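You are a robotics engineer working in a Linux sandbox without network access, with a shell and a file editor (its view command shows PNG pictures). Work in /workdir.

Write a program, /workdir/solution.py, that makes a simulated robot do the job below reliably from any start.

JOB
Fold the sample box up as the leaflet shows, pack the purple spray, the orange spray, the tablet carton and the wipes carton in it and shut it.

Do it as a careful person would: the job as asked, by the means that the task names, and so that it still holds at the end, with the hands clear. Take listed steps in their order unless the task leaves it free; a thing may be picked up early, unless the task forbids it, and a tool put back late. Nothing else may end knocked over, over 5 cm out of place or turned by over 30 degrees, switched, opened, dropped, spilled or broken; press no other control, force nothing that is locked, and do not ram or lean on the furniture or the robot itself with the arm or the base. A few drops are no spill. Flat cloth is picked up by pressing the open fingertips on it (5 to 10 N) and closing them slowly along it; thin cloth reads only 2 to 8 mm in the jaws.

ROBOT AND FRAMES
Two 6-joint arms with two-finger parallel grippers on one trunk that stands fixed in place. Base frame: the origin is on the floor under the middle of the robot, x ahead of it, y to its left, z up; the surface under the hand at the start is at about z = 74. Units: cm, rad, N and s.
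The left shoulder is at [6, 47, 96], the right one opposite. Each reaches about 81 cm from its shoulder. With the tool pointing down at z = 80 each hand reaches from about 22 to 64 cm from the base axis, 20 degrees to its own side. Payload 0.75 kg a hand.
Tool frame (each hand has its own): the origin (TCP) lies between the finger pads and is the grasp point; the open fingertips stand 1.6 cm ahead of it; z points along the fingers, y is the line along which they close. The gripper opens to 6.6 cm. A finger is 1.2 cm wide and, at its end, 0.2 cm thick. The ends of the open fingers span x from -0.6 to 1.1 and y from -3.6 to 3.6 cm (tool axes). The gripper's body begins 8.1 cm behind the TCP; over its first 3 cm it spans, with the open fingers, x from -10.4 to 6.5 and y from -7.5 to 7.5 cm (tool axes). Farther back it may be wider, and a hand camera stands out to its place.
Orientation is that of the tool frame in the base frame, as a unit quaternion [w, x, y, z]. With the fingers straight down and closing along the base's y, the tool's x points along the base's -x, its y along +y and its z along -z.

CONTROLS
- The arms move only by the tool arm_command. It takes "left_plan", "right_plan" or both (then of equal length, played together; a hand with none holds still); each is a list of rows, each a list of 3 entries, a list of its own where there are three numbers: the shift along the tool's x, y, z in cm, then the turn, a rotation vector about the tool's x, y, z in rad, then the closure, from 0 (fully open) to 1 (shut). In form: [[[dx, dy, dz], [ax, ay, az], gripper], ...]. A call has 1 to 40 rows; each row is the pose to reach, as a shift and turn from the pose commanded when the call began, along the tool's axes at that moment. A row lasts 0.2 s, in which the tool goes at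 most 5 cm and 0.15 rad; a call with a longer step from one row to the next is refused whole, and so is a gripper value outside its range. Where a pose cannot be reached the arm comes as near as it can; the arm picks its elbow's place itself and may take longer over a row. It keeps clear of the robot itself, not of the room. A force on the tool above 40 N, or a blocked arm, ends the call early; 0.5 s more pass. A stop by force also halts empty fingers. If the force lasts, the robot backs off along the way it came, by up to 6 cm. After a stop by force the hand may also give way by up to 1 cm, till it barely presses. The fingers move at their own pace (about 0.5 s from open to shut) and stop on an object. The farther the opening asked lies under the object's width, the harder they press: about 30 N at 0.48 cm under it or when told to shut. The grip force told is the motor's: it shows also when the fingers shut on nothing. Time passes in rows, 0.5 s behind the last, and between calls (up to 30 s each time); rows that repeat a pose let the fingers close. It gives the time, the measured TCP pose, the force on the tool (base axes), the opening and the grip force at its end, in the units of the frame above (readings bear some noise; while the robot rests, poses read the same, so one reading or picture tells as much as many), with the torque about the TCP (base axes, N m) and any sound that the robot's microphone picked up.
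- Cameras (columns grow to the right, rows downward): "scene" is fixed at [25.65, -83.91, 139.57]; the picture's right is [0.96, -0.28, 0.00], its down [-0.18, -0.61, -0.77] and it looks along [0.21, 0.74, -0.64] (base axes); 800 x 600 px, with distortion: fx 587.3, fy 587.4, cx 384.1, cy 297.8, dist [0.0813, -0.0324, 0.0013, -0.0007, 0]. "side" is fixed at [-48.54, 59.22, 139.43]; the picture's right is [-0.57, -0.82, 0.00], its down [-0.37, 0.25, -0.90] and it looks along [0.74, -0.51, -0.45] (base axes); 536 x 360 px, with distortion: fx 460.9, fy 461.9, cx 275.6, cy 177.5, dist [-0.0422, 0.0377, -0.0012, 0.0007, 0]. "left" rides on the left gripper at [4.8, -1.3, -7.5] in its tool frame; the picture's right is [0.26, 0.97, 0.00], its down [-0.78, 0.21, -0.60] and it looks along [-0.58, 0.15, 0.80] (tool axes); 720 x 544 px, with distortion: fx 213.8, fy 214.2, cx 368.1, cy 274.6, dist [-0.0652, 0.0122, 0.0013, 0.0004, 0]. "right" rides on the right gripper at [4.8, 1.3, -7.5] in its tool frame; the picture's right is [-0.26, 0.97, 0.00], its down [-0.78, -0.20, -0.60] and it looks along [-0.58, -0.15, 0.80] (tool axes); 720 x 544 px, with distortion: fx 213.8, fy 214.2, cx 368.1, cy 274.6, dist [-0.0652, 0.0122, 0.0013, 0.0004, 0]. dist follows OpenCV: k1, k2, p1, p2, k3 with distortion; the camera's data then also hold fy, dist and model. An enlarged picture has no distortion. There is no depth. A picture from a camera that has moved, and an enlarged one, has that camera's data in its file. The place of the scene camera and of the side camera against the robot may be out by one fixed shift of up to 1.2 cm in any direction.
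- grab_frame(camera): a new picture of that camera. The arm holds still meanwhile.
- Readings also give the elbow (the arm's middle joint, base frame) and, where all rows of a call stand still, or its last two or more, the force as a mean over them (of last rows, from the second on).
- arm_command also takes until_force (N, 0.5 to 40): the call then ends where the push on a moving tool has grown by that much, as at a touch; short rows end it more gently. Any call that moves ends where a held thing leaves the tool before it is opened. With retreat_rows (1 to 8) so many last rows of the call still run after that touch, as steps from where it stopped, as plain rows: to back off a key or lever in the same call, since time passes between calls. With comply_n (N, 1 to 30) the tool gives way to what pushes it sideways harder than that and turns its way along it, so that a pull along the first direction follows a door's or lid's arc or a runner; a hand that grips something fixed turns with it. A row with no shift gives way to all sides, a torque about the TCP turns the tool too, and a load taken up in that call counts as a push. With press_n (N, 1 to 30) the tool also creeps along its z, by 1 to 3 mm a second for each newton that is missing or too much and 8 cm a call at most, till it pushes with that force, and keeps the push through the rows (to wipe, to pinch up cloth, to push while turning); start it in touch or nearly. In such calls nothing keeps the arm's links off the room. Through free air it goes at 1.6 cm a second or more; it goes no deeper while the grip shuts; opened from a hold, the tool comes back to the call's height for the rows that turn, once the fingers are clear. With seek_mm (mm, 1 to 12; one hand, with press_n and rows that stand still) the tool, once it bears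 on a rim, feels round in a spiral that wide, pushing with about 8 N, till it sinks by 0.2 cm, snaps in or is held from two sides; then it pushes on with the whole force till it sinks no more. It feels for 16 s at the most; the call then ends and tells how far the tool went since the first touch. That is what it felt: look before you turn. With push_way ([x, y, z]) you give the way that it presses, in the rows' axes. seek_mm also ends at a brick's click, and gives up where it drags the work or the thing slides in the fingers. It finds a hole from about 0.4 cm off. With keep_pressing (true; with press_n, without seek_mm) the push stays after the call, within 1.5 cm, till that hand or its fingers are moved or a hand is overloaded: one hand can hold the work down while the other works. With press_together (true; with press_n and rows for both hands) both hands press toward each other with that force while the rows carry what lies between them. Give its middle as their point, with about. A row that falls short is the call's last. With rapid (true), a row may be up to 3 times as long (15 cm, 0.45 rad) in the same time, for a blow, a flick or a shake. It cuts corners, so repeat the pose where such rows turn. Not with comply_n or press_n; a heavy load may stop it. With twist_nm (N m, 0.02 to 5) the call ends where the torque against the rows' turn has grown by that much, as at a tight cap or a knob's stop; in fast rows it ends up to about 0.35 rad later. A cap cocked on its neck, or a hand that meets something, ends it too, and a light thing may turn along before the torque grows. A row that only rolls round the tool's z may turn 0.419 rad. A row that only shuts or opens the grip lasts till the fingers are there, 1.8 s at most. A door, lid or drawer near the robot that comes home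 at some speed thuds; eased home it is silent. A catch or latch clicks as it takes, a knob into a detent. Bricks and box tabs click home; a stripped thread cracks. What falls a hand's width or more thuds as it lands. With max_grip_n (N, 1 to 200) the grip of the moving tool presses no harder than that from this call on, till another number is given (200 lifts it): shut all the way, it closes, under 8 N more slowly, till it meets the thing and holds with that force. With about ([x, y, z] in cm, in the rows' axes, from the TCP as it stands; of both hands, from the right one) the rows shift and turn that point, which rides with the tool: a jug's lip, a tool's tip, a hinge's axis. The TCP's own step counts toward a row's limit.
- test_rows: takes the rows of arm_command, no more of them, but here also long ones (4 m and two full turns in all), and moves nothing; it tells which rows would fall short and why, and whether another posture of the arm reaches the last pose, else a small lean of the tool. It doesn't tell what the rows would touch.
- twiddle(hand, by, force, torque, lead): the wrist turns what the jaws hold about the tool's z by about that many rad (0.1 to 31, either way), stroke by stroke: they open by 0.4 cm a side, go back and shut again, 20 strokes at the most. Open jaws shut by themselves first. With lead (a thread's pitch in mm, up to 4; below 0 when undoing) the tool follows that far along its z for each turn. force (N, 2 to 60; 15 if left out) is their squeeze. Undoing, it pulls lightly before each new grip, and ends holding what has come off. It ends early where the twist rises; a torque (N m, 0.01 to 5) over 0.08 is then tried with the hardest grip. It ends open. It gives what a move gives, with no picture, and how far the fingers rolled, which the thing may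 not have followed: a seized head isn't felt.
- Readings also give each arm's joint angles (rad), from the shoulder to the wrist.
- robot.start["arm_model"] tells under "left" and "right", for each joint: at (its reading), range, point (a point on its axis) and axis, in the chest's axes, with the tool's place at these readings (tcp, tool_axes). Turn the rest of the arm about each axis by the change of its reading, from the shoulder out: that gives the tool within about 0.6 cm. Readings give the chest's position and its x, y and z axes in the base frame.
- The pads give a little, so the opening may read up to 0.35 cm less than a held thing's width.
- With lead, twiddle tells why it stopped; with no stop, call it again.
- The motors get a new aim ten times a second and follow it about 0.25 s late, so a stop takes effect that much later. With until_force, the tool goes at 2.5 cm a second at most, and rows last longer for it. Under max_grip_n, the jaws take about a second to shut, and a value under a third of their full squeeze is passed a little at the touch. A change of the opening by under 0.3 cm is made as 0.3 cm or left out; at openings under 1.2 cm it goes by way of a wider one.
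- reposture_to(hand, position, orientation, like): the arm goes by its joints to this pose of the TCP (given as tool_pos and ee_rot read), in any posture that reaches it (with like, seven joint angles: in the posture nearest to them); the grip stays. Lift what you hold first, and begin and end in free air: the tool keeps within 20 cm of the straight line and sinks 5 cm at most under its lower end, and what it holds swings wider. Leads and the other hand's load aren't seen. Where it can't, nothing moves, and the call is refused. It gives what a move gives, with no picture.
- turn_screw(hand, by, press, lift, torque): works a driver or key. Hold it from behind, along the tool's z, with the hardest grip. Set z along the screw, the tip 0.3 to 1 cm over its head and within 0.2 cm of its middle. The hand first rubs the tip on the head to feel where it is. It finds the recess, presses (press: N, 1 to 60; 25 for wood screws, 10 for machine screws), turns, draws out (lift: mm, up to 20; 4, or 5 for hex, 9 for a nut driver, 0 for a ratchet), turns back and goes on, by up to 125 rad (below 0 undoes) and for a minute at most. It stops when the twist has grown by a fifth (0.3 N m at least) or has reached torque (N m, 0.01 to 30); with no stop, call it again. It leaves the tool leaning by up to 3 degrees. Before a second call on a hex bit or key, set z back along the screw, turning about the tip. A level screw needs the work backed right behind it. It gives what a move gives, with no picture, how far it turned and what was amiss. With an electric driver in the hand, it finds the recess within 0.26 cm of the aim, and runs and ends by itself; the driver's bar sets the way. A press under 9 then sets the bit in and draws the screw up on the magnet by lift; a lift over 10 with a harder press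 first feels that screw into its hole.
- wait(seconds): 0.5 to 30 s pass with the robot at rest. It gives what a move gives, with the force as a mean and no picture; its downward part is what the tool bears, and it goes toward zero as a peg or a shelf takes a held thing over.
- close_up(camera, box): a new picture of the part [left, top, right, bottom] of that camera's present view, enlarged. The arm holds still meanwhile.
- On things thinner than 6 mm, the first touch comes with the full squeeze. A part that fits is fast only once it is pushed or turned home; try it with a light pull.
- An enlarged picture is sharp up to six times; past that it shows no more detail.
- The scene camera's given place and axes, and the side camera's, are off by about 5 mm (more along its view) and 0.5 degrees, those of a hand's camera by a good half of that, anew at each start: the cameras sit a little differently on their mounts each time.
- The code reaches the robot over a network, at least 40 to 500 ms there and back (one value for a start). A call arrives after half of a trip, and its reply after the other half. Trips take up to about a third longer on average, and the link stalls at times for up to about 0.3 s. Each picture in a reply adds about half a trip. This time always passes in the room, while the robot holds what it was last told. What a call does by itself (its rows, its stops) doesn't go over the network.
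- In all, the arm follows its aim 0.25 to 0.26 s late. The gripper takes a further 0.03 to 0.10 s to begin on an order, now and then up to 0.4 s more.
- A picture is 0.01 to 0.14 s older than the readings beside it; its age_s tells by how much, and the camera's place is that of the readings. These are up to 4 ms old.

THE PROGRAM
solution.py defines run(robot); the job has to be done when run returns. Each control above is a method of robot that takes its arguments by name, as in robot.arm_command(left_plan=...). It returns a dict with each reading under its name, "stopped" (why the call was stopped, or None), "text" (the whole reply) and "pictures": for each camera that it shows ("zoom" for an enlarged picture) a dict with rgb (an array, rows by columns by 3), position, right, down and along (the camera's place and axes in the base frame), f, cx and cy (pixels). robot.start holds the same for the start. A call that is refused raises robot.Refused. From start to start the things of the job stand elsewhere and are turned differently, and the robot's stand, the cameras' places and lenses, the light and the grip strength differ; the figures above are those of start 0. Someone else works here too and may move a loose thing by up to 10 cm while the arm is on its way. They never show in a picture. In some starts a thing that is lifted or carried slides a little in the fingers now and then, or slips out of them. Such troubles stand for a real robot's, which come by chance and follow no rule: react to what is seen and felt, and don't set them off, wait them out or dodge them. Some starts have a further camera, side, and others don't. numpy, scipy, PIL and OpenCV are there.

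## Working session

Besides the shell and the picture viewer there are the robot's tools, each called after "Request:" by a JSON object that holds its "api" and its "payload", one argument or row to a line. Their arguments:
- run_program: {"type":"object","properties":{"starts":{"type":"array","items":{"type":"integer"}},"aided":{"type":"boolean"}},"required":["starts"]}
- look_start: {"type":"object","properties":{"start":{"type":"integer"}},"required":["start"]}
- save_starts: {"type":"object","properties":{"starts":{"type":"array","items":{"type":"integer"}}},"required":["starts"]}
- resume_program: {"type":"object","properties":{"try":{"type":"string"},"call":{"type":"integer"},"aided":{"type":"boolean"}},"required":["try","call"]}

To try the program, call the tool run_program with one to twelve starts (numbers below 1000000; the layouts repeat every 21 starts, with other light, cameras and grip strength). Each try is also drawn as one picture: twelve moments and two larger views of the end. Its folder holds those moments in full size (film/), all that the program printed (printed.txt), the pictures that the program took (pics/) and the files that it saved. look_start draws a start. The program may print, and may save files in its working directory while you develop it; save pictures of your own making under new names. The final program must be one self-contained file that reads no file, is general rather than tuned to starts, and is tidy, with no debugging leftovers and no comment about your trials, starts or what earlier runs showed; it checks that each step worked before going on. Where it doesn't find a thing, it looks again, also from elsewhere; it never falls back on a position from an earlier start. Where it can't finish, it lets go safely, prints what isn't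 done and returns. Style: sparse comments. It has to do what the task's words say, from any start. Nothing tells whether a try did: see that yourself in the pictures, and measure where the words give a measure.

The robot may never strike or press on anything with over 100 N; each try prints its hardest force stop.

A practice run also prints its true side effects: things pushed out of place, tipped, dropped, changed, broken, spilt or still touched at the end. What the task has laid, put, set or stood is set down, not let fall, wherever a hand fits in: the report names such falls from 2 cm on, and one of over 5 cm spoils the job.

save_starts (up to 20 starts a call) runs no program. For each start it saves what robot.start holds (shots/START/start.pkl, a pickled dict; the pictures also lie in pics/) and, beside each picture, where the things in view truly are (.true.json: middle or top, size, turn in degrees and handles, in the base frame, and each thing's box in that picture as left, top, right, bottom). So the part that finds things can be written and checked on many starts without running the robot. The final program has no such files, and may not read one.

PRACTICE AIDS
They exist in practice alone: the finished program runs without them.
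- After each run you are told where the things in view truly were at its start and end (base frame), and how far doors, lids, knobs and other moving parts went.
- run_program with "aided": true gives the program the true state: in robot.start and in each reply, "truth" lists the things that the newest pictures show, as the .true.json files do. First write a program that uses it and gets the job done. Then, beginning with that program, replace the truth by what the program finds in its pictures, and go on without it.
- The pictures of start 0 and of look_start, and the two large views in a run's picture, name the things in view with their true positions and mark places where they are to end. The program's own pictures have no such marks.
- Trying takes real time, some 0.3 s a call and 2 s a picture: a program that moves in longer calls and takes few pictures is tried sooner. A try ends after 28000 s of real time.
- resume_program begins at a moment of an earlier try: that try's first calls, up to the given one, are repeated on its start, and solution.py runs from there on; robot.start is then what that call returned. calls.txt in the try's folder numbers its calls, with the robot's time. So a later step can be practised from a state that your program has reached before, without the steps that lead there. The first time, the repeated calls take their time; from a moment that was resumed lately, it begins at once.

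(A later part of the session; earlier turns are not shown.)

```bash
cd /workdir; cat src/i_work.py src/j_fold.py
```

```text
# ---------------------------------------------------------------- working on the box

class Worker:
    """What folding and packing have in common: getting ready, pressing, moving the box and getting over a failed move."""

    def __init__(self, eyes):
        self.eyes, self.plan, self.body = eyes, eyes.plan, eyes.body
        self.chosen, self.worked = (HANDS[1], DOWN), []

    def see(self, hand, expected=()):
        """Look what has become of the creases that have been worked."""
        self.plan.box = self.plan.box.folded(dict(expected))
        self.eyes.look(hand, self.worked)
        self.worked = []

    def prepare(self, make_options, hands=HANDS, make_holds=lambda: None, drags=3):
        """Choose how to work, move the box if that helps, come over the place and look once more."""
        self.eyes.watch_goods()
        self.plan.barred = []
        for drags_left in range(drags, -3, -1):
            choice = self.plan.choose(make_options(), hands, make_holds(), drags_left > 0)
            if choice.place is not self.plan.box:
                self.drag(choice.place)
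                continue
            before, self.chosen = self.plan.box, (choice.hand, choice.option.poses[0].R)
            if choice.hold:
                self.plan.come_over(other(choice.hand), choice.hold.poses[0])
            else:
                self.plan.park(other(choice.hand))
            self.plan.come_over(choice.hand, choice.option.poses[0])
            self.see(choice.hand)
            if np.linalg.norm(self.plan.box.origin - before.origin) < 1.0:
                self.plan.come_over(choice.hand, choice.option.poses[0])
                if choice.hold:
                    self.plan.come_over(other(choice.hand), choice.hold.poses[0])
                return choice
        raise Trouble('the box does not stay where it is put')

    def attempt(self, action, *args):
        """Do a step; if it goes wrong, get both hands clear and look again."""
        try:
            return action(*args)
        except Trouble as why:
            print(why)
            self.plan.platform += 1.5 * ("robot's body" in str(why))
            self.plan.caution = min(self.plan.caution + 0.7 * ('passed its limit' in str(why)), 4.0)
            self.plan.failed.append(self.chosen)
            for hand in (self.chosen[0], other(self.chosen[0])):
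                self.get_clear(hand)
            self.see(self.chosen[0])

    def until(self, done, action, tries):
        self.plan.failed = []
        for _ in range(tries):
            if done():
                return True
            self.attempt(action)
        return done()

    def get_clear(self, hand):
        """Go back along the way that the hand has come, then up."""
        arm = self.body.arm[hand]
        trail = arm.trail
        for _ in range(4):
            self.body.rezero(hand)
            here = self.body.pose(hand)
            apart = [np.linalg.norm(a.p - here.p) + 10 * angle_between(a, here) for a in trail]
            trail = trail[:np.argmin(apart)] if trail else []
            back = [here] + [a._replace(w=max(a.w, here.w), push=np.multiply(a.push, 0.5)) for a in trail[::-2]]
            try:
                return self.body.move({hand: back + [lifted(back[-1], TABLE + self.plan.clear_height())]})
            except Trouble as why:
                print(why)
            finally:
                arm.trail = []

    def come_down(self, hand, pose, stop=0.8):
        self.body.arm[hand].trail = []
        self.plan.go(hand, [self.plan.hover(pose), shifted(pose, UP * (stop + 1.5)), shifted(pose, UP * stop)], 3.0)

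    def feel(self, hand, way):
        """Go that way and feel for what is under its end; the hand's next poses are shifted to suit."""
        self.plan.go(hand, [shifted(pose, 0) for pose in way] + [way[-1]._replace(push=-UP * 7)], step=0.5)
        miss = self.body.pose(hand).p[2] - self.body.arm[hand].want.p[2]
        note(f'   miss {hand} {miss:.2f}') #DEBUG
        if miss > 0.75:
            raise Stopped(f'the {hand} hand has come down on something')
        self.plan.nudge[hand] = np.clip(miss, -0.45, 0.45)

    def press(self, hand, pose, force, wide=None):
        """Press on the card under a pose; the hand may come down more widely open."""
        self.come_down(hand, wide or pose, 0.5 if wide else 0.8)
        self.feel(hand, [shifted(pose, UP * 0.3)] * 2 * bool(wide) + [pose])
        self.plan.go(hand, [pose._replace(push=-UP * force)], step=0.5)

    def hold_down(self, choice, force=HOLD_FORCE):
        self.press(other(choice.hand), choice.hold.poses[0], force)

    def let_up(self, hand):
        pose = self.body.arm[hand].want
        self.body.arm[hand].trail = []
        self.body.move({hand: [shifted(pose, UP * 0.6), lifted(pose, TABLE + self.plan.clear_height())]}, 3.0)
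        self.body.arm[hand].trail = []

    def drag(self, place):
        """Move the box by a raised wall or, as long as there is none, by pressing on its floor."""
        box, walls = self.plan.box, self.plan.raised_walls()
        grips = wall_grips(walls, 0, *(2.6, 2.8) * bool(self.plan.packed)) if walls else [
            Option((lean / 30) ** 2, [standing(UP * CARD, about(UP, spin) @ about(EY, lean) @ DOWN, 5.0)._replace(push=-UP * 9)], [{}])
            for spin, lean in itertools.product(range(0, 360, 45), LEANS)]
        options = [grip._replace(poses=[grip.poses[0], box.local_pose(place.poses(grip.poses)[0])]) for grip in grips]
        choice = self.plan.search(options, HANDS, None, [box], {})[1]
        if not choice:
            return self.plan.barred.append(place)
        hand, option, *_ = choice
        start, self.chosen = option.poses[0], (hand, option.poses[0].R)
        self.plan.park(other(hand))
        self.plan.come_over(hand, start)
        self.see(hand)
        self.plan.come_over(hand, start)
        end = self.plan.box.local_pose(place.poses([start])[0])
        if walls:
            self.worked = ['side' + option.team] if self.plan.box.angles['front'] < 80 else []
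            self.come_down(hand, start)
            self.plan.go(hand, [start] + [start._replace(w=0.0)] * 2 + [end._replace(w=0.0)] * 2 + [end] * 2, 1.5, max_grip_n=200)
        else:
            self.press(hand, start, 9)
            self.plan.go(hand, [end], step=1.0)
        self.plan.box = Box(place.x, place.y, place.yaw, self.plan.box.angles)
        self.let_up(hand)
        self.see(hand)
        note(f' drag {hand} to ({place.x:.1f},{place.y:.1f},{place.yaw:.0f})', ['side+', 'side-']) #DEBUG

    def pushes(self):
        return [Push(self.plan.box, lean, side, tilt).option((lean / 30) ** 2 + (tilt + 55) / 20)
                for lean in LEANS[:7] for side in (1, -1) for tilt in (-55, -45)]

    def tucks(self):
        return [Tuck(self.plan.box, lean, side, tilt).option((lean / 30) ** 2 + abs(tilt + 46) / 10)
                for lean in LEANS[:7] for side in (1, -1) for tilt in (-46, -54)]

    def place_box(self):
        """Move the box to where it can be both packed and shut."""
        reaches = [Option((lean / 13) ** 2, [standing(np.array([0, -5.7, 0.85]), R)], [{}]) for lean, R in attitudes((0, 12, 24))]
        self.eyes.watch_goods()
        self.plan.barred = []
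        for _ in range(4):
            place = self.plan.choose(self.pushes(), ['right'], self.tucks(), besides=reaches).place
            if place is self.plan.box:
                break
            self.drag(place)


# ---------------------------------------------------------------- folding

SIDES, FORE_EARS, REAR_EARS, WINGS = [[name + '+', name + '-'] for name in ('side', 'fore ear', 'rear ear', 'wing')]


class Folder(Worker):
    def angle(self, *names):
        return sum(self.plan.box.angles[name] for name in names)

    @staticmethod
    def ears(side):
        return ['fore ear' + side[-1], 'rear ear' + side[-1]]

    def stroke(self, name, spots, goal):
        """Roll a flap toward the angle goal, as far as one stroke goes."""
        def options():
            strokes = [Stroke(self.plan.box, [name], goal, along) for along in spots]
            return [stroke.option(0.1 * rank + (lean / (12 if stroke.flat else 30)) ** 2, lean, side)
                    for rank, stroke in enumerate(strokes) for lean in LEANS for side in (1, -1)]

        hand, option, *_ = self.prepare(options)
        stroke, go = Stroke(self.plan.box, [name], goal, *option.args), self.plan.go
        peak = self.plan.peak(hand, self.plan.box.poses([stroke.pressed(*key) for key in stroke.course]))
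        stroke.extra = np.clip(33 - self.plan.caution - peak, -5, 6)
        self.worked = [name] + self.ears(name) * bool(name in SIDES and stroke.bent > 135)
        note(f'stroke {hand} {name} {option.args} plan {stroke.bent:.0f} peak {peak:.0f}') #DEBUG
        (self.peel if stroke.flat else self.roll_on)(hand, stroke)
        note(f'  op {self.body.opening(hand)}({stroke.course[-1][2]:.2f}) {self.body.squeeze(hand):.0f}N', [name]) #DEBUG
        self.body.arm[hand].want = self.body.arm[hand].want._replace(w=self.body.opening(hand))
        go(hand, stroke.way_out(self.body.opening(hand)), max_grip_n=200)
        self.let_up(hand)
        self.see(hand, {name: max(rest_of(stroke.bent), stroke.start)})
        if self.angle(name) < min(stroke.start + 3, 7):
            self.plan.failed.append(self.chosen)
        return stroke.bent

    def peel(self, hand, stroke):
        """The outer fingertip slides along the table into the flat flap's edge; the hand rolls once the grip has built up."""
        self.come_down(hand, stroke.beside(0.7))
        self.feel(hand, [stroke.beside(0.7)])
        stroke.foot = stroke.foot - stroke.out * 0.4
        self.plan.go(hand, [shifted(stroke.beside(gap), UP * 0.05) for gap in (1.1, 0)]
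                     + [stroke.beside(0), stroke.pressed(0, stroke.LEVEL, OPEN)], step=0.4)
        grip = min(50 / stroke.lengths[0], 0.62 * (PIN_FORCE - 1 + stroke.extra)) + (0, 2, -1.5)[len(self.plan.failed) % 3]
        self.plan.go(hand, [stroke.pressed(*key)._replace(w=stroke.lengths[0] - 0.2) for key in stroke.course[:1] * 9 + stroke.course],
                     max_grip_n=grip)

    def roll_on(self, hand, stroke):
        """The outer finger comes under the raised flap; the grip is light till the flap stands steeply between the fingers."""
        near = stroke.pose(stroke.LEVEL, stroke.course[0][2] + 0.2)
        self.press(hand, near, PIN_FORCE + stroke.extra, stroke.pose(stroke.LEVEL, OPEN))
        # as the jaws close about their middle, the pin takes the card along
        stroke.foot = stroke.foot + stroke.out * 0.1
        early = [stroke.pressed(*key, 0.6) for key in stroke.course if key[0] - key[1] < 70]
        late = [stroke.pressed(*key, 0.2) for key in stroke.course[len(early):]]
        for poses, grip in ((early[:1] * 7 + early, 5.5), (late, 28)):
            if poses:
                self.plan.go(hand, poses, max_grip_n=grip)

    def raise_flap(self, name, spots, low, high):
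        """Bend a crease farther and farther till it rests between low and high degrees."""
        wanted, self.plan.failed, utmost = (low + high) / 2, [], 0
        goal = min(wanted / SET + YIELD, MOST_BENT - 6)
        for _ in range(14):
            if self.angle(name) >= low or utmost == 2:
                break
            if (self.attempt(self.stroke, name, spots, goal) or 0) > goal - 3:
                utmost += goal == MOST_BENT
                goal = min(goal + (wanted - self.angle(name)) / SET, MOST_BENT)
        if self.angle(name) < low - 15:
            raise Trouble(f'the {name} does not stay up')

    def sweep_ear(self, ear):
        """One hand holds the floor down while the other takes the ear round."""
        def options():
            return [Sweep(ear, heading, lean, tilt, side).option(self.plan.box, ((lean - 30) / 12) ** 2 + abs(heading - 20) / 30)
                    for heading, lean, tilt, side in itertools.product((0, 15, 30, 45), (14, 24, 34, 42), (0, 12), (1, -1))]

        end = PANELS[ear].out[1]
        spots = [(0, -end * 4), (-np.sign(PANELS[ear].hinge[0]) * 4, -end * 3), (0, -end * 7), (0, 0)]
        choice = self.prepare(options, HANDS, lambda: floor_holds(spots))
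        before, self.worked = self.plan.box, [PANELS[ear].parent, ear]
        angles, poses = choice.option.args.course(before, 20)
        note(f'sweep {choice.hand} {ear} cost {choice.option.cost:.2f} {choice.option.args.R[:, 2]} {choice.option.args.R[:, 1]}') #DEBUG
        self.hold_down(choice)
        self.come_down(choice.hand, poses[0], 0.3)
        self.plan.go(choice.hand, poses, step=1.0)
        note('  bent', self.worked) #DEBUG
        self.plan.go(choice.hand, [pose for pose, angle in zip(poses, angles) if angle > 72][::-1], step=1.5)
        self.let_up(choice.hand)
        self.let_up(other(choice.hand))
        self.see(choice.hand, {ear: 90})
        if np.linalg.norm(self.plan.box.origin - before.origin) > 1.2 or abs(self.plan.box.yaw - before.yaw) > 4:
            raise Stopped(f'the box has slid while the {ear} was folded')
        return True

    def fold_ear(self, ear):
        """An ear that has only caught on the floor looks folded too, so it counts only after a clean sweep."""
        self.plan.failed, sweeps = [], 0
        for _ in range(8):
            if self.attempt(self.sweep_ear, ear):
                sweeps += 1
                if self.angle(ear) > (84, 80, 70)[min(sweeps, 3) - 1]:
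                    return
        raise Trouble(f'the {ear} does not stay in')

    def straighten(self, side):
        """Pinch a side wall upright."""
        hand, option, *_ = self.prepare(lambda: wall_grips(side[-1], 3))
        grip, self.worked = option.poses[0], [side] + self.ears(side)
        note(f'straighten {hand} {side}') #DEBUG
        self.come_down(hand, grip)
        self.plan.go(hand, [grip, grip._replace(w=0.0), grip._replace(w=0.0), grip], max_grip_n=200)
        self.let_up(hand)
        self.see(hand, {side: 89})

    def prise_front(self):
        """One hand lifts the box by a side wall, so that the other gets a finger under the front flap."""
        def options():
            return [Prise(along * sign, lean, side).option((lean / 30) ** 2 + (8 - along) / 3, mark)
                    for mark, sign in (('+', 1), ('-', -1)) for along in (8.0, 2.5) for lean in LEANS[:7] for side in (1, -1)]

        choice = self.prepare(options, HANDS, lambda: wall_grips('+-', 0))
        hand, holder, poses, go = choice.hand, other(choice.hand), choice.option.args.poses, self.plan.go
        self.worked = FRONT_CHAIN + SIDES + FORE_EARS
        note(f'prise {hand} {choice.hold.team} {choice.option.args.along} {choice.option.args.lean}') #DEBUG
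        self.come_down(hand, poses[0])
        go(hand, poses[:1])
        grip = choice.hold.poses[0]
        self.come_down(holder, grip)
        shut = grip._replace(w=0.0)
        go(holder, [grip, shut, shut, shifted(shut, UP * 2.8)], step=1.0, max_grip_n=200)
        go(hand, poses[1:2], step=0.7)
        go(holder, [shut, shut._replace(push=-UP * 14)], step=1.0)
        note('  down', FRONT_CHAIN + SIDES) #DEBUG
        go(hand, poses[2:], step=1.0)
        note('  up', FRONT_CHAIN + SIDES + FORE_EARS) #DEBUG
        go(hand, poses[-2:4:-1] + [shifted(poses[5], EY * 2.5)], step=1.5)
        self.let_up(hand)
        go(holder, [shut, grip, grip])
        self.let_up(holder)
        self.see(hand, {'front': rest_of(58)})

    def roll_front(self):
        """Take the front wall up and the inner wall over, and press it down till its tabs click."""
        def options():
            return [Roll(self.plan.box, 0, lean, side).option((lean / 30) ** 2) for lean in LEANS for side in (1, -1)]

        choice = self.prepare(options, HANDS, lambda: floor_holds([(0, -3), (0, -5.5), (4, -3), (-4, -3)]))
        hand, chosen, go, clicks = choice.hand, choice.option.args, self.plan.go, self.body.clicks
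        roll = Roll(self.plan.box, chosen.along, chosen.lean, chosen.side)
        self.worked = FRONT_CHAIN + SIDES + FORE_EARS
        note(f'roll {hand} {chosen.lean}') #DEBUG
        self.hold_down(choice, PIN_FORCE)
        self.come_down(hand, roll.poses[0])
        for first in range(2, len(roll.poses), 5):
            go(hand, roll.poses[first:first + 5], step=1.0, max_grip_n=30)
            note(f'  op {self.body.opening(hand)} {self.body.squeeze(hand):.0f}N', self.worked) #DEBUG
        pinch = roll.poses[-1]._replace(w=0.3)
        go(hand, [pinch] * 3)
        go(hand, [pinch] * 3, max_grip_n=10)
        for force, depth in ((13, 0), (18, 0.3), (22, 0.7), (22, 1.2)):
            go(hand, [shifted(pinch, -UP * depth)._replace(push=-UP * force)] * 2)
            note(f'  seat op {self.body.opening(hand)} clicks {self.body.clicks}', FRONT_CHAIN) #DEBUG
            if self.body.clicks >= clicks + 2:
                self.worked = []
                self.plan.box = self.plan.box.folded({**LOCKED, **dict.fromkeys(SIDES + FORE_EARS, 90.0)})
                break
        go(hand, [shifted(pinch, -UP * depth)._replace(w=2.4)] * 2, max_grip_n=200)
        self.let_up(hand)
        self.let_up(other(hand))
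        self.see(hand, {'front': 50, 'rim': 54, 'inner': 59} if self.worked else {})

    def close_front(self):
        for ear in FORE_EARS:
            if self.angle(ear) < 70:
                self.fold_ear(ear)
        for side in SIDES:
            if self.angle(side) < 86:
                self.attempt(self.straighten, side)
        if self.angle('front') < 12:
            self.prise_front()
        else:
            self.roll_front()

    def lift_lid(self):
        """Bend the back wall's crease, so that it is the first to give when the lid is pushed."""
        def options():
            return [Lift(self.plan.box, mark, side, top, top - less).option(((88 - top) / scale) ** 2 + (top - less) / 30)
                    for mark, side, top, less in itertools.product('+-', (1, -1), (88, 78, 68), (62, 54, 46))]

        def holds():
            return [hold._replace(team=top) for top in (88, 78, 68)
                    for hold in floor_holds([(0, -2), (-5, -1), (5, -1), (-5.5, 2), (5.5, 2)], [{}, {'back': top, 'lid': 5}, {}])]

        scale = 8 if self.angle('back') < 10 else 2.5
        choice = self.prepare(options, HANDS, holds)
        hand, go = choice.hand, self.plan.go
        lift, self.worked = Lift(self.plan.box, *choice.option.args), ['back', 'lid']
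        note(f'lift {hand} {lift.args}') #DEBUG
        self.hold_down(choice)
        grip = shifted(lift.poses[0], 0)
        self.come_down(hand, grip._replace(w=2.5))
        go(hand, [grip._replace(w=2.5)] + [grip] * 5, max_grip_n=12)
        go(hand, lift.poses, step=1.5)
        note(f'  top op {self.body.opening(hand)}', self.worked + WINGS + REAR_EARS) #DEBUG
        loose = shifted(lift.poses[10], 0)._replace(w=2.5)
        go(hand, lift.poses[:9:-1], step=1.5)
        go(hand, [loose, loose, shifted(loose, -loose.R[:, 2] * 4)], step=1.5, max_grip_n=200)
        self.plan.box = self.plan.box.folded({'back': rest_of(lift.args[2]) - 15})
        self.let_up(hand)
        self.let_up(other(hand))
        self.see(hand)

    def push_lid(self):
        """The right hand takes the lid over and then backs the box; the left one tucks the flap in and presses the lid home."""
        choice = self.prepare(self.pushes, ['right'], self.tucks)
        go, chosen, tuck, poses = self.plan.go, choice.option.args, choice.hold.args, self.plan.box.poses
        push, self.worked = Push(self.plan.box, chosen.lean, chosen.side, chosen.tilt), ['back', 'lid', 'flap']
        note(f'push {chosen.lean} {chosen.tilt} {tuck.lean} {tuck.tilt}', self.worked + WINGS + REAR_EARS) #DEBUG
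        self.hold_down(choice)
        self.come_down('right', push.first)
        go('right', push.sweep(push.start, Push.AJAR), step=1.5)
        note('  ajar', self.worked + WINGS) #DEBUG
        go('left', [shifted(tuck.rim, UP * 0.4), shifted(tuck.rim, [0, 3.5, 2.0]), tuck.ready])
        self.plan.nudge['left'] = 0.0
        go('left', tuck.catch, step=1.0)
        go('right', [push.place((-5.0, 12.0), -32, 0.0), push.behind(1.5, 8.0), push.behind(1.5), push.behind(0.3)], step=1.5)
        note('  caught', self.worked) #DEBUG
        trim = np.zeros(3)
        for keys in (tuck.keys[1:3], tuck.keys[3:]):
            way = [tuck.pose(*key) for key in keys]
            for _ in range(3):
                self.body.move({'left': poses([pose._replace(p=pose.p + trim) for pose in way]),
                                'right': poses([push.behind(0.15, force=3.5)])}, step=0.5)
                way = way[-1:]
                short = np.minimum(way[0].p - self.plan.box.local(self.body.pose('left').p), 0) * [0, 1, 1]
                note(f'  tuck {short}', self.worked) #DEBUG
                if short.min() > -0.25:
                    break
                trim = trim + 0.7 * short
        self.body.move({'left': poses([tuck.on_lid(total, 4) for total in (169, 171, 174)]), 'right': poses([push.behind(0.3)])}, step=0.5)
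        note('  rolled', self.worked) #DEBUG
        go('left', [tuck.on_lid(180, 7)], step=1.0)
        go('left', [tuck.on_lid(182, 12)] * 2)
        note('  pressed', self.worked + WINGS) #DEBUG
        go('right', [push.behind(2.0), push.behind(4.0, 14.0)])
        go('left', [tuck.on_lid(180), tuck.on_lid(180, gap=7)], step=1.0)
        self.plan.box = self.plan.box.folded({**lid_state(180), 'flap': 86})
        for hand in HANDS:
            self.plan.park(hand)
        self.body.read(self.body.robot.wait(seconds=10))
        self.worked = ['lid']
        self.see('left')

    def fold(self):
        """The leaflet's steps up to the open box."""
        for side in SIDES:
            self.raise_flap(side, (0, 3, -3, 5.5, -5.5), 87, 101)
        for ear in FORE_EARS + REAR_EARS:
            self.fold_ear(ear)
        if not self.until(lambda: self.angle('front') > 84 and self.angle('rim', 'inner') > 168, self.close_front, 7):
            raise Trouble('the front wall does not lock')
        for wing in WINGS:
            self.raise_flap(wing, (0, 2, -2), 86, 98)
        # a flap that springs back this far rubs on the front wall, which is what keeps the lid shut
        self.raise_flap('flap', (0, 3, -3), 54, 68)
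        self.until(lambda: self.angle('back', 'lid') > 20, self.lift_lid, 4)
        if self.angle('back', 'lid') < 15:
            raise Trouble('the back wall does not stay up')

    def shut(self):
        if not self.until(lambda: self.angle('back', 'lid') > 175, self.push_lid, 5):
            raise Trouble('the lid does not stay shut')
```

```bash
cd /workdir; cat src/h_eyes.py src/l_job.py exp/hybrid.py
```

```text
# ---------------------------------------------------------------- looking

Sighting = namedtuple('Sighting', 'hand q R t weight')
ERRORS = np.repeat([0.05, 0.05, 0.6, 0.009, 0.3, 0.006], 3)
FLAT = np.full(len(CREASES), 0.01)
LINK = block((-4.5, 4.5), (-4.5, 4.5), (-4.5, 4.5))


def matched(views, box, names=PANELS):
    """The length (pixels) of those panels' edges that is in view, and the share of it that the pictures bear out."""
    panel, length, sharp = np.hstack([view.contour(box) for view in views])
    length = length * np.isin(panel, [list(PANELS).index(name) for name in names])
    return length.sum(), length @ (sharp > 0.35) / (length.sum() + 1)


def recognise(views, guess, changed):
    """The box as the pictures show it, and how unsure (cm or degrees) its x, y, yaw and folds remain."""
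    loose = [3 + CREASES.index(name) for name in changed]
    spread = np.array([1.5, 1.5, 4] + [15 if name in changed else 2.5 if abs(guess.angles[name]) > 3 else 0.7 for name in CREASES])
    steps = np.diag([2.0, 2.0, 6.0] + [12.0] * len(CREASES))[[0, 1, 2] + loose]
    step = climb(lambda step: sum(view.cover(guess.stepped(step)) for view in views) - 120 * np.abs(step / spread).sum(),
                 0 * spread, steps, 3)[0]
    found = []
    for box in [guess] + [guess.stepped(step)] * bool(step.any()):
        tried = [copy.copy(view) for view in views]
        box = adjust(tried, box, spread)[0]
        for name in changed:
            box = max((box.folded({name: angle}) for angle in [box.angles[name], *range(-45 * ('ear' in name), 125, 3)]),
                      key=lambda box: sum(view.agreement(box) for view in tried) - 0.5 * abs(box.angles[name] - guess.angles[name]))
        box, known = adjust(tried, box, spread, ((2.5, 1.8), (1.3, 1.0)))
        found.append((sum(view.agreement(box) for view in tried), box, known, tried))
    _, box, known, views = max(found, key=lambda entry: entry[0])
    doubt = np.sqrt(np.diag(np.linalg.inv(known + np.diag(priors(views, spread)))))[:len(spread)]
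    if matched(views, box)[1] < 0.7:
        doubt[:3] = spread[:3]
    for name, index in zip(changed, loose):
        length, share = matched(views, box, [name])
        if length < 40 or share < 0.55:
            doubt[index] = spread[index]
    return box, doubt


def register(view, blank):
    """Move a camera to where its picture of the flat blank puts it; returns what the picture tells, if it is a good one."""
    scale = np.repeat([1, 0.6 / np.linalg.norm(view.t - blank.origin)], 3)

    def score(change):
        moved = copy.copy(view)
        moved.move(*np.split(change * scale, 2))
        return moved.cover(blank) - 60 * change @ change

    view.move(*np.split(climb(score, np.zeros(6), np.eye(6), 2)[0] * scale, 2))
    view.slack = (1.0, scale[3])
    for _ in range(3):
        known = adjust([view], blank, np.r_[1e-3, 1e-3, 1e-3, FLAT])[1][-6:, -6:]
    length, share = matched([view], blank)
    note(f'   register {length:.0f} {share:.2f}') #DEBUG
    return known if length > 400 and share > 0.85 else None


class Eyes:
    """Calibrates the arms and cameras on the flat blank, then keeps track of the box and the goods."""

    def __init__(self, planner):
        self.plan, self.body, self.robot = planner, planner.body, planner.body.robot
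        start = self.robot.start
        self.lens = start['pictures']
        self.white = {camera: white_of(picture) for camera, picture in self.lens.items()}
        self.fixed = {camera: (camera_axes(picture), np.array(picture['position'], float))
                      for camera, picture in self.lens.items() if camera not in HANDS}
        self.errors, self.mount, self.sightings, self.rest = {hand: 0 * ERRORS for hand in HANDS}, {}, [], {}
        for hand in HANDS:
            R, picture = Rotation.from_quat(np.roll(start[hand + '_ee_rot'], -1)).as_matrix(), self.lens[hand]
            self.mount[hand] = R.T @ camera_axes(picture), np.subtract(picture['position'], start[hand + '_tool_pos']) @ R

    def camera(self, hand, q):
        """Where a hand's camera truly is at these joint readings."""
        (R, t), errors = self.mount[hand], self.errors[hand]
        place, axes = self.body.arm[hand].place(q)
        return axes @ turn(errors[15:]) @ R, place + axes @ (t + errors[12:15])

    def robot_parts(self, camera):
        parts = []
        for hand, arm in self.body.arm.items():
            pose, joints = self.body.pose(hand), arm.chain(arm.q)[3]
            parts += [part @ pose.R.T + pose.p for part in np.split(finger_corners(pose.w), 2) + HOUSING * (hand != camera)]
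            parts += [np.vstack([joints[k] + LINK, joints[k + 1] + LINK]) for k in (1, 2) if hand != camera]
        return parts

    def view(self, camera, picture=None):
        picture = picture or self.robot.grab_frame(camera=camera)['pictures'][camera]
        if camera not in HANDS:
            return View(picture, self.white[camera], *self.fixed[camera], self.robot_parts(camera))
        arm, tool = self.body.arm[camera], camera_axes(picture) @ self.mount[camera][0].T
        q = Arm(camera).solve(picture['position'] - tool @ self.mount[camera][1], tool)
        if np.abs(q - arm.q).max() < 0.1:
            arm.q = q
        return View(picture, self.white[camera], *self.camera(camera, arm.q), self.robot_parts(camera))

    def close_view(self, camera):
        """An enlarged view of the box."""
        lens, (R, t) = self.lens[camera], self.fixed.get(camera) or self.camera(camera, self.body.arm[camera].q)
        v = (self.plan.box.world(self.plan.box.points()) - t) @ R
        pixels = v[:, :2] / np.maximum(v[:, 2:], 1) * lens['f'] + [lens['cx'], lens['cy']]
        margin = 5 * lens['f'] / np.linalg.norm(v, axis=1).mean()
        low, high = np.clip([pixels.min(0) - margin, pixels.max(0) + margin], 0, lens['rgb'].shape[1::-1]).astype(int)
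        if (high - low).min() < 40 or (high - low).max() > 450:
            return self.view(camera)
        return self.view(camera, self.robot.close_up(camera=camera, box=low.tolist() + high.tolist())['pictures']['zoom'])

    @staticmethod
    def find_blank(views):
        def score(place):
            return sum(view.cover(Box(*place)) * (np.linalg.norm(view.t - [40, 0, TABLE]) / view.f[0]) ** 2 for view in views)

        seeds = sorted(itertools.product((34, 44, 54), (-24, -12, 0, 12), range(-180, 180, 30)), key=score)[-4:]
        place = max((climb(score, seed, np.diag([4, 4, 12])) for seed in seeds), key=lambda found: found[1])[0]
        for view in views:
            view.slack = (0.8, 0.01)
        box = adjust(views, Box(*place), np.r_[2, 2, 5, FLAT])[0]
        length, share = matched(views, box)
        return box if length > 350 and share > 0.7 else None

    def sight(self, hand):
        """Note where a picture of the flat blank puts the hand's camera, and now and then calibrate anew."""
        box, view = self.plan.box, self.view(hand)
        known = register(view, box)
        if known is not None:
            unsure = np.linalg.inv(known + np.diag(np.repeat([0.01, 10], 3))) + np.diag(np.repeat([0.02, 0.0006], 3) ** 2)
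            self.sightings.append(Sighting(hand, self.body.arm[hand].q, box.R.T @ view.R, box.local(view.t),
                                           np.linalg.cholesky(np.linalg.inv(unsure)).T))
            if self.sighted(hand) in (1, 3, 6):
                self.settle()
        return view

    def sighted(self, hand):
        return sum(sighting.hand == hand for sighting in self.sightings)

    def settle(self):
        """Fit the errors of both arms and cameras, and the blank's place, to all sightings."""
        def misfits(values):
            box, found = self.plan.home.stepped(values[:3] * self.anchor), [values]
            for hand, errors in zip(HANDS, values[3:].reshape(2, -1) * ERRORS):
                self.errors[hand] = errors
                self.body.arm[hand].calibrate(errors)
            for hand, q, R, t, weight in self.sightings:
                axes, place = self.camera(hand, q)
                found.append(weight @ np.r_[place - box.world(t), cv2.Rodrigues(axes @ (box.R @ R).T)[0][:, 0]])
            self.plan.box = box
            return np.concatenate(found)

        start = np.concatenate([np.zeros(3)] + [self.errors[hand] / ERRORS for hand in HANDS])
        self.misfit = misfits(least_squares(misfits, start, loss='soft_l1', f_scale=2.0, max_nfev=40).x)

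    anchor = 1.5

    def lookouts(self, hand, count):
        """Poses over the blank that are as unlike each other as the arm's joints allow."""
        box, arm = self.plan.box, self.body.arm[hand]
        poses = [lifted(Pose(box.world((x, y, 0)) - R[:, 2] * 14, R), TABLE + 11)
                 for x, y in itertools.product((-9, 9), (12, -3, -20)) for _, R in attitudes((0, 20, 38))]
        joints = arm.solve(np.array([pose.p for pose in poses]), np.array([pose.R for pose in poses]))
        fit = [k for k in np.flatnonzero(arm.at_ease(joints) & (np.abs(joints[:, 5]) < 2.4))
               if hand_corners(poses[k])[:, 0].min() > 15 and poses[k].p[0] > PLATFORM_X + 5 and self.plan.clears_room([poses[k]])]
        marks, chosen = joints * [3, 3, 3, 1.3, 2, 0.8], []
        while len(chosen) < min(count, len(fit)):
            chosen.append(max(fit, key=lambda k: np.linalg.norm(marks[k] - marks[chosen], axis=1).min(initial=99)))
        while chosen:
            nearest = min(chosen, key=lambda k: np.abs(joints[k] - arm.q).max())
            chosen.remove(nearest)
            yield poses[nearest]

    def visit(self, hand, pose):
        try:
            self.plan.travel(hand, pose)
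        except Trouble as why:
            print(why)
            return False
        return True

    def survey(self):
        """Find the blank, calibrate the arms and the cameras on it and find the table's edge."""
        plan, views = self.plan, []
        plan.box = self.find_blank([self.view(camera, self.lens[camera]) for camera in self.fixed])
        if not plan.box:
            for hand in HANDS:
                plan.park(hand)
            plan.box = self.find_blank([self.view(camera) for camera in self.lens])
        if not plan.box:
            raise Trouble('the flat box is not to be seen')
        plan.home = plan.box
        self.debug('home') #DEBUG
        for hand in HANDS:
            self.sight(hand)
            plan.park(hand)
            self.sight(hand)
        for hand in HANDS:
            views += [self.sight(hand) for pose in self.lookouts(hand, 11) if self.visit(hand, pose)]
            if self.sighted(hand) < 6:
                raise Trouble(f'the {hand} arm could not be calibrated')
            plan.park(hand)
        self.settle()
        plan.home = plan.box
        for camera in list(self.fixed):
            view = self.close_view(camera)
            if register(view, plan.box) is None:
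                del self.fixed[camera]
            else:
                self.fixed[camera] = view.R, view.t
        xs = np.arange(16, 40, 0.5)
        ground = np.stack(np.meshgrid(xs, np.arange(-42, 26), [TABLE]), -1)[:, :, 0]
        bare = sum(view.sample(view.lit * (view.rgb.mean(2) > 0.62) * (view.rgb[..., 0] - view.rgb[..., 2] < BROWN), view.pixels(ground))
                   for view in views)
        plan.table_edge = xs[np.argmax((bare > 1.5).mean(0) > 0.2)]

    def look(self, hand, changed=()):
        """Find the box anew, with more cameras and from elsewhere if need be; changed names creases that have been worked."""
        needed = np.array([0.15, 0.15, 0.8] + [2.0 if name in changed else 99 for name in CREASES])
        views = []
        for view in self.views(hand):
            views.append(view)
            if changed and len(views) < 2:
                continue
            box, doubt = recognise(views, self.plan.box, changed)
            if (doubt < needed * (1 + 2 * (len(views) > len(self.fixed) + 1))).all():
                break
        else:
            if (doubt > 3 * needed)[:3].any():
                raise Trouble('the box cannot be made out')
        self.plan.box = box

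    def views(self, hand):
        view = self.view(hand)
        view.slack = (0.06, 0.002)
        yield view
        for camera in [*self.fixed, other(hand)]:
            yield self.close_view(camera)
        yield from self.views_from_above(hand, [self.plan.box.world((0, y, 0)) for y in (2, -10)])

    def views_from_above(self, hand, targets):
        """A view of each target, each time with the hand turned another way."""
        plan, arm, taken = self.plan, self.body.arm[hand], []
        for target in targets:
            poses = [lifted(Pose(target - R[:, 2] * 20, R), TABLE + max(plan.box.top, 12) + 4) for _, R in attitudes((0, 25, 40))]
            joints = arm.solve(np.array([pose.p for pose in poses]), np.array([pose.R for pose in poses]))
            fit = [k for k in np.flatnonzero(arm.at_ease(joints)) if plan.clears_room([poses[k]])
                   and all(angle_between(poses[k], pose) > 1.0 for pose in taken)]
            if fit:
                taken.append(poses[min(fit, key=lambda k: np.abs(joints[k] - arm.q).max() + 2 * poses[k].R[2, 2])])
                plan.make_way(hand, taken[-1])
                if self.visit(hand, taken[-1]):
                    yield self.view(hand)

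    def note_goods(self, views):
        """Bring the goods that are not yet packed up to date, as far as these views show them."""
        plan = self.plan
        for kind in KINDS:
            item = None if kind in plan.packed else spot(views, kind)
            if item:
                plan.goods[kind] = item
                self.rest.setdefault(kind, item.ground() if item.round else NOTHING)
        plan.things = np.vstack([NOTHING, *self.rest.values(), *(item.ground() for item in plan.goods.values())])

    def watch_goods(self):
        self.note_goods([self.view(camera) for camera in [*list(self.fixed)[:1], HANDS[0]]])

    def locate(self, kind, hand):
        """Where that thing is now; it is looked for with every camera, and then from above."""
        views = itertools.chain((self.view(camera) for camera in (hand, *self.fixed, other(hand))),
                                self.views_from_above(HANDS[0], [self.plan.box.origin] + [
                                    np.array([x, y, TABLE]) for x, y in ((36, 20), (54, 22), (66, 20), (52, 2), (34, 4))]))
        item = next(filter(None, (spot([view], kind) for view in views)), None)
        if not item:
            raise Trouble(f'the {kind.name} is not to be seen')
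        return item


# ---------------------------------------------------------------- the job

def give_up(packer):
    """Set down what is held and take both hands off the work."""
    try:
        if packer.held and packer.has(*packer.held):
            packer.put(in_box=False)
        for hand in HANDS if packer.plan.box else ():
            packer.get_clear(hand)
            packer.plan.park(hand)
    except Trouble as why:
        print(why)


def run(robot):
    eyes = Eyes(Planner(Body(robot)))
    folder, packer = Folder(eyes), Packer(eyes)
    steps = [('finding the box', eyes.survey), ('folding it', folder.fold), ('packing it', packer.pack), ('shutting it', folder.shut)]
    for index, (_, step) in enumerate(steps):
        try:
            step()
        except Trouble as why:
            print(f"{why}; not done: {', '.join(name for name, _ in steps[index:])}")
            return give_up(packer)
    print('the box is folded, packed and shut')


# ================= debugging harness (truth-checked vision, logging, dumps)
import pickle, time, builtins
TRUE = {'front': 'front wall', 'rim': 'wall top', 'inner': 'inner wall', 'back': 'back wall', 'lid': 'lid', 'flap': 'lid flap'}
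for m, sd in (('+', 'left'), ('-', 'right')):
    TRUE.update({'side' + m: sd + ' side', 'fore ear' + m: sd + ' front ear', 'rear ear' + m: sd + ' back ear', 'wing' + m: sd + ' lid wing'})
np.set_printoptions(precision=2, suppress=True, linewidth=200)
ALL_VIEWS, OVERRIDE = False, False
class Spy:
    def __init__(s, robot):
        s.robot, s.start, s.Refused, s.T, s.t, s.n = robot, robot.start, robot.Refused, {}, 0, 0
        s.mock = type(robot).__name__ == 'Mock'; s.take(robot.start)
    def take(s, r):
        s.T.update({t['name']: t for t in r.get('truth', [])}); s.t = r.get('time_s', s.t)
        for p in r.get('pictures', {}).values(): p['call'] = s.n
    def __getattr__(s, name):
        def call(**k):
            s.n += 1; r = getattr(s.robot, name)(**k); s.take(r); return r
        return call
def true_box():
    T = SPY.T
    if 'sample box' not in T: return None
    return Box(*T['sample box']['centre'][:2], wrap(T['sample box']['yaw'] - 180), {k: T.get('sample box ' + n, {'now': 0})['now'] for k, n in ((k, TRUE[k]) for k in CREASES)})
def true_item(kind):
    g = SPY.T.get(kind.name)
    return g and Item(kind, *g['centre'][:2], g['yaw'] + 90 * bool(kind.grasp))
def brief(box, names=None):
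    return f'({box.x:.1f},{box.y:.1f},{box.yaw:.0f}) ' + ' '.join(f'{k}={v:.0f}' for k, v in box.angles.items() if (k in names if names is not None else abs(v) > 1))
def note(text, names=None, item=None):
    if names is not None and true_box(): text += ' | ' + brief(true_box(), names)
    if item and true_item(item.kind):
        g = true_item(item.kind); text += f" | err {item.x - g.x:.1f},{item.y - g.y:.1f},{wrap(item.yaw - g.yaw, 360 if g.round else 180):.0f} true {g.x:.1f},{g.y:.1f},{SPY.T[g.kind.name]['centre'][2]},{g.yaw:.0f} tilt {SPY.T[g.kind.name]['tilt']}"
    with open('log.txt', 'a') as f: f.write(f'{SPY.n:4d} {SPY.t:4.0f} {text}\n')
def print(*a):
    note('!! ' + ' '.join(map(str, a))[:300])
    if str(a[0]).startswith('the box is') or 'not done' in str(a[0]): builtins.print(*a)
def dump(what):
    with open('dump.pkl', 'ab') as f: pickle.dump(what, f)
def recipe(v):
    return dict(v.recipe, slack=v.slack)
PlainEyes = Eyes
class Eyes(PlainEyes):
    def view(self, camera, picture=None):
        picture = picture or self.robot.grab_frame(camera=camera)['pictures'][camera]
        v = super().view(camera, picture)
        v.recipe = dict(camera=camera, call=picture.get('call'), white=self.white[camera], R=v.R, t=v.t, parts=self.robot_parts(camera), q=camera in HANDS and self.body.arm[camera].q)
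        return v
    def debug(self, what):
        if true_box():
            note(f'home {brief(self.plan.box)}', [])
    def survey(self):
        if SPY.mock:
            self.plan.home = self.plan.box = true_box(); self.plan.table_edge = SPY.robot.edge
            for h in HANDS:
                self.plan.park(h)
                for pose in self.lookouts(h, 11): self.visit(h, pose)
                self.plan.park(h)
            return
        super().survey()
        def tell():
            note(f'surveyed {brief(self.plan.box)} {self.plan.box.yaw:.2f} edge {self.plan.table_edge} fixed {list(self.fixed)} n {[self.sighted(h) for h in HANDS]} misfit {np.sqrt((self.misfit[39:] ** 2).mean()):.2f}', [])
            for h in HANDS: note(f'   {h} {self.errors[h] * np.repeat([57.3, 57.3, 1, 57.3, 1, 57.3], 3)}')
        tell()
        dump(dict(what='survey', errors=dict(self.errors), fixed=self.fixed, home=vars(self.plan.home), edge=self.plan.table_edge, sightings=[tuple(s) for s in self.sightings], truth=true_box() and vars(true_box())))
    def look(self, hand, changed=()):
        if SPY.mock:
            if 'front' in changed and 'rim' in changed: self.plan.box = self.plan.box.folded(LOCKED)
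            self.plan.box = self.plan.box.stepped(np.random.randn(17) * np.array([0.1] * 3 + [1.0 if n in changed else 0.05 for n in CREASES]) * SPY.robot.noise)
            return
        guess, cache, source = self.plan.box, [], PlainEyes.views(self, hand)
        def views(hand):
            for v in source:
                cache.append(v); yield v
        self.views, t0, lost = views, time.process_time(), False
        try: super().look(hand, changed)
        except Trouble:
            lost = True
            if not (OVERRIDE and true_box()): raise
        used = len(cache)
        while ALL_VIEWS and changed and len(cache) < len(self.fixed) + 2: cache.append(next(source))
        got, true = self.plan.box, true_box()
        dump(dict(what='look', guess=(guess.x, guess.y, guess.yaw, guess.angles), true=true and (true.x, true.y, true.yaw, true.angles), changed=list(changed), views=[recipe(v) for v in cache], used=used))
        if not true: return note(f'   look {used} {brief(got, changed)}')
        err = np.array([got.x - true.x, got.y - true.y, got.yaw - true.yaw]) - self.bias
        off = {n: round(got.angles[n] - true.angles[n]) for n in CREASES if abs(got.angles[n] - true.angles[n]) > 4}
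        bad = lost or np.abs(err[:2]).max() > 0.5 or abs(err[2]) > 2
        if changed or bad or off: note(f'   look {used} {"BAD " * bool(bad)}{"LOST " * lost}{err} {off or ""}', changed)
        if OVERRIDE and bad: self.plan.box = Box(*(np.array([true.x, true.y, true.yaw]) + self.bias), got.angles)
        if OVERRIDE: self.plan.box = self.plan.box.folded({n: true.angles[n] for n, e in off.items() if abs(e) > 6 + 4 * (n not in changed)})
    def bias(self):
        home, true = self.plan.home, self.true_home
        return np.array([home.x - true.x, home.y - true.y, home.yaw - true.yaw])
    def __init__(self, planner):
        super().__init__(planner); self.true_home = true_box()
plain_spot, plain_run = spot, run
def spot(views, kind):
    if SPY.mock: return SPY.robot.items.setdefault(kind, true_item(kind))
    item = plain_spot(views, kind)
    dump(dict(what='spot', kind=kind.name, got=item and tuple(item[1:]), true=SPY.T.get(kind.name), views=[recipe(v) for v in views]))
    return item
def run(robot):
    global SPY
    SPY = Spy(robot)
    if SPY.mock:
        plain_put, plain_forget = Packer.placing, Packer.forget_load
        def placing(self, *a):
            r = plain_put(self, *a); self.slot = r[1] and r[1].args; return r
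        def forget(self):
            it = self.slot; d = self.plan.box.R @ EY * max(self.plan.box.local(it.points())[:, 1].max() - 5.8, 0) * self.within(it, 8.2, 7.3, 6.95)
            robot.items[self.held[1]] = it._replace(x=it.x - d[0], y=it.y - d[1]); plain_forget(self)
        Packer.placing, Packer.forget_load, Packer.has = placing, forget, lambda *a: True
        Eyes.view = lambda *a: None
    try: plain_run(SPY)
    except Exception:
        import traceback
        note('CRASH ' + traceback.format_exc()); builtins.print('CRASH', traceback.format_exc().splitlines()[-1])
```

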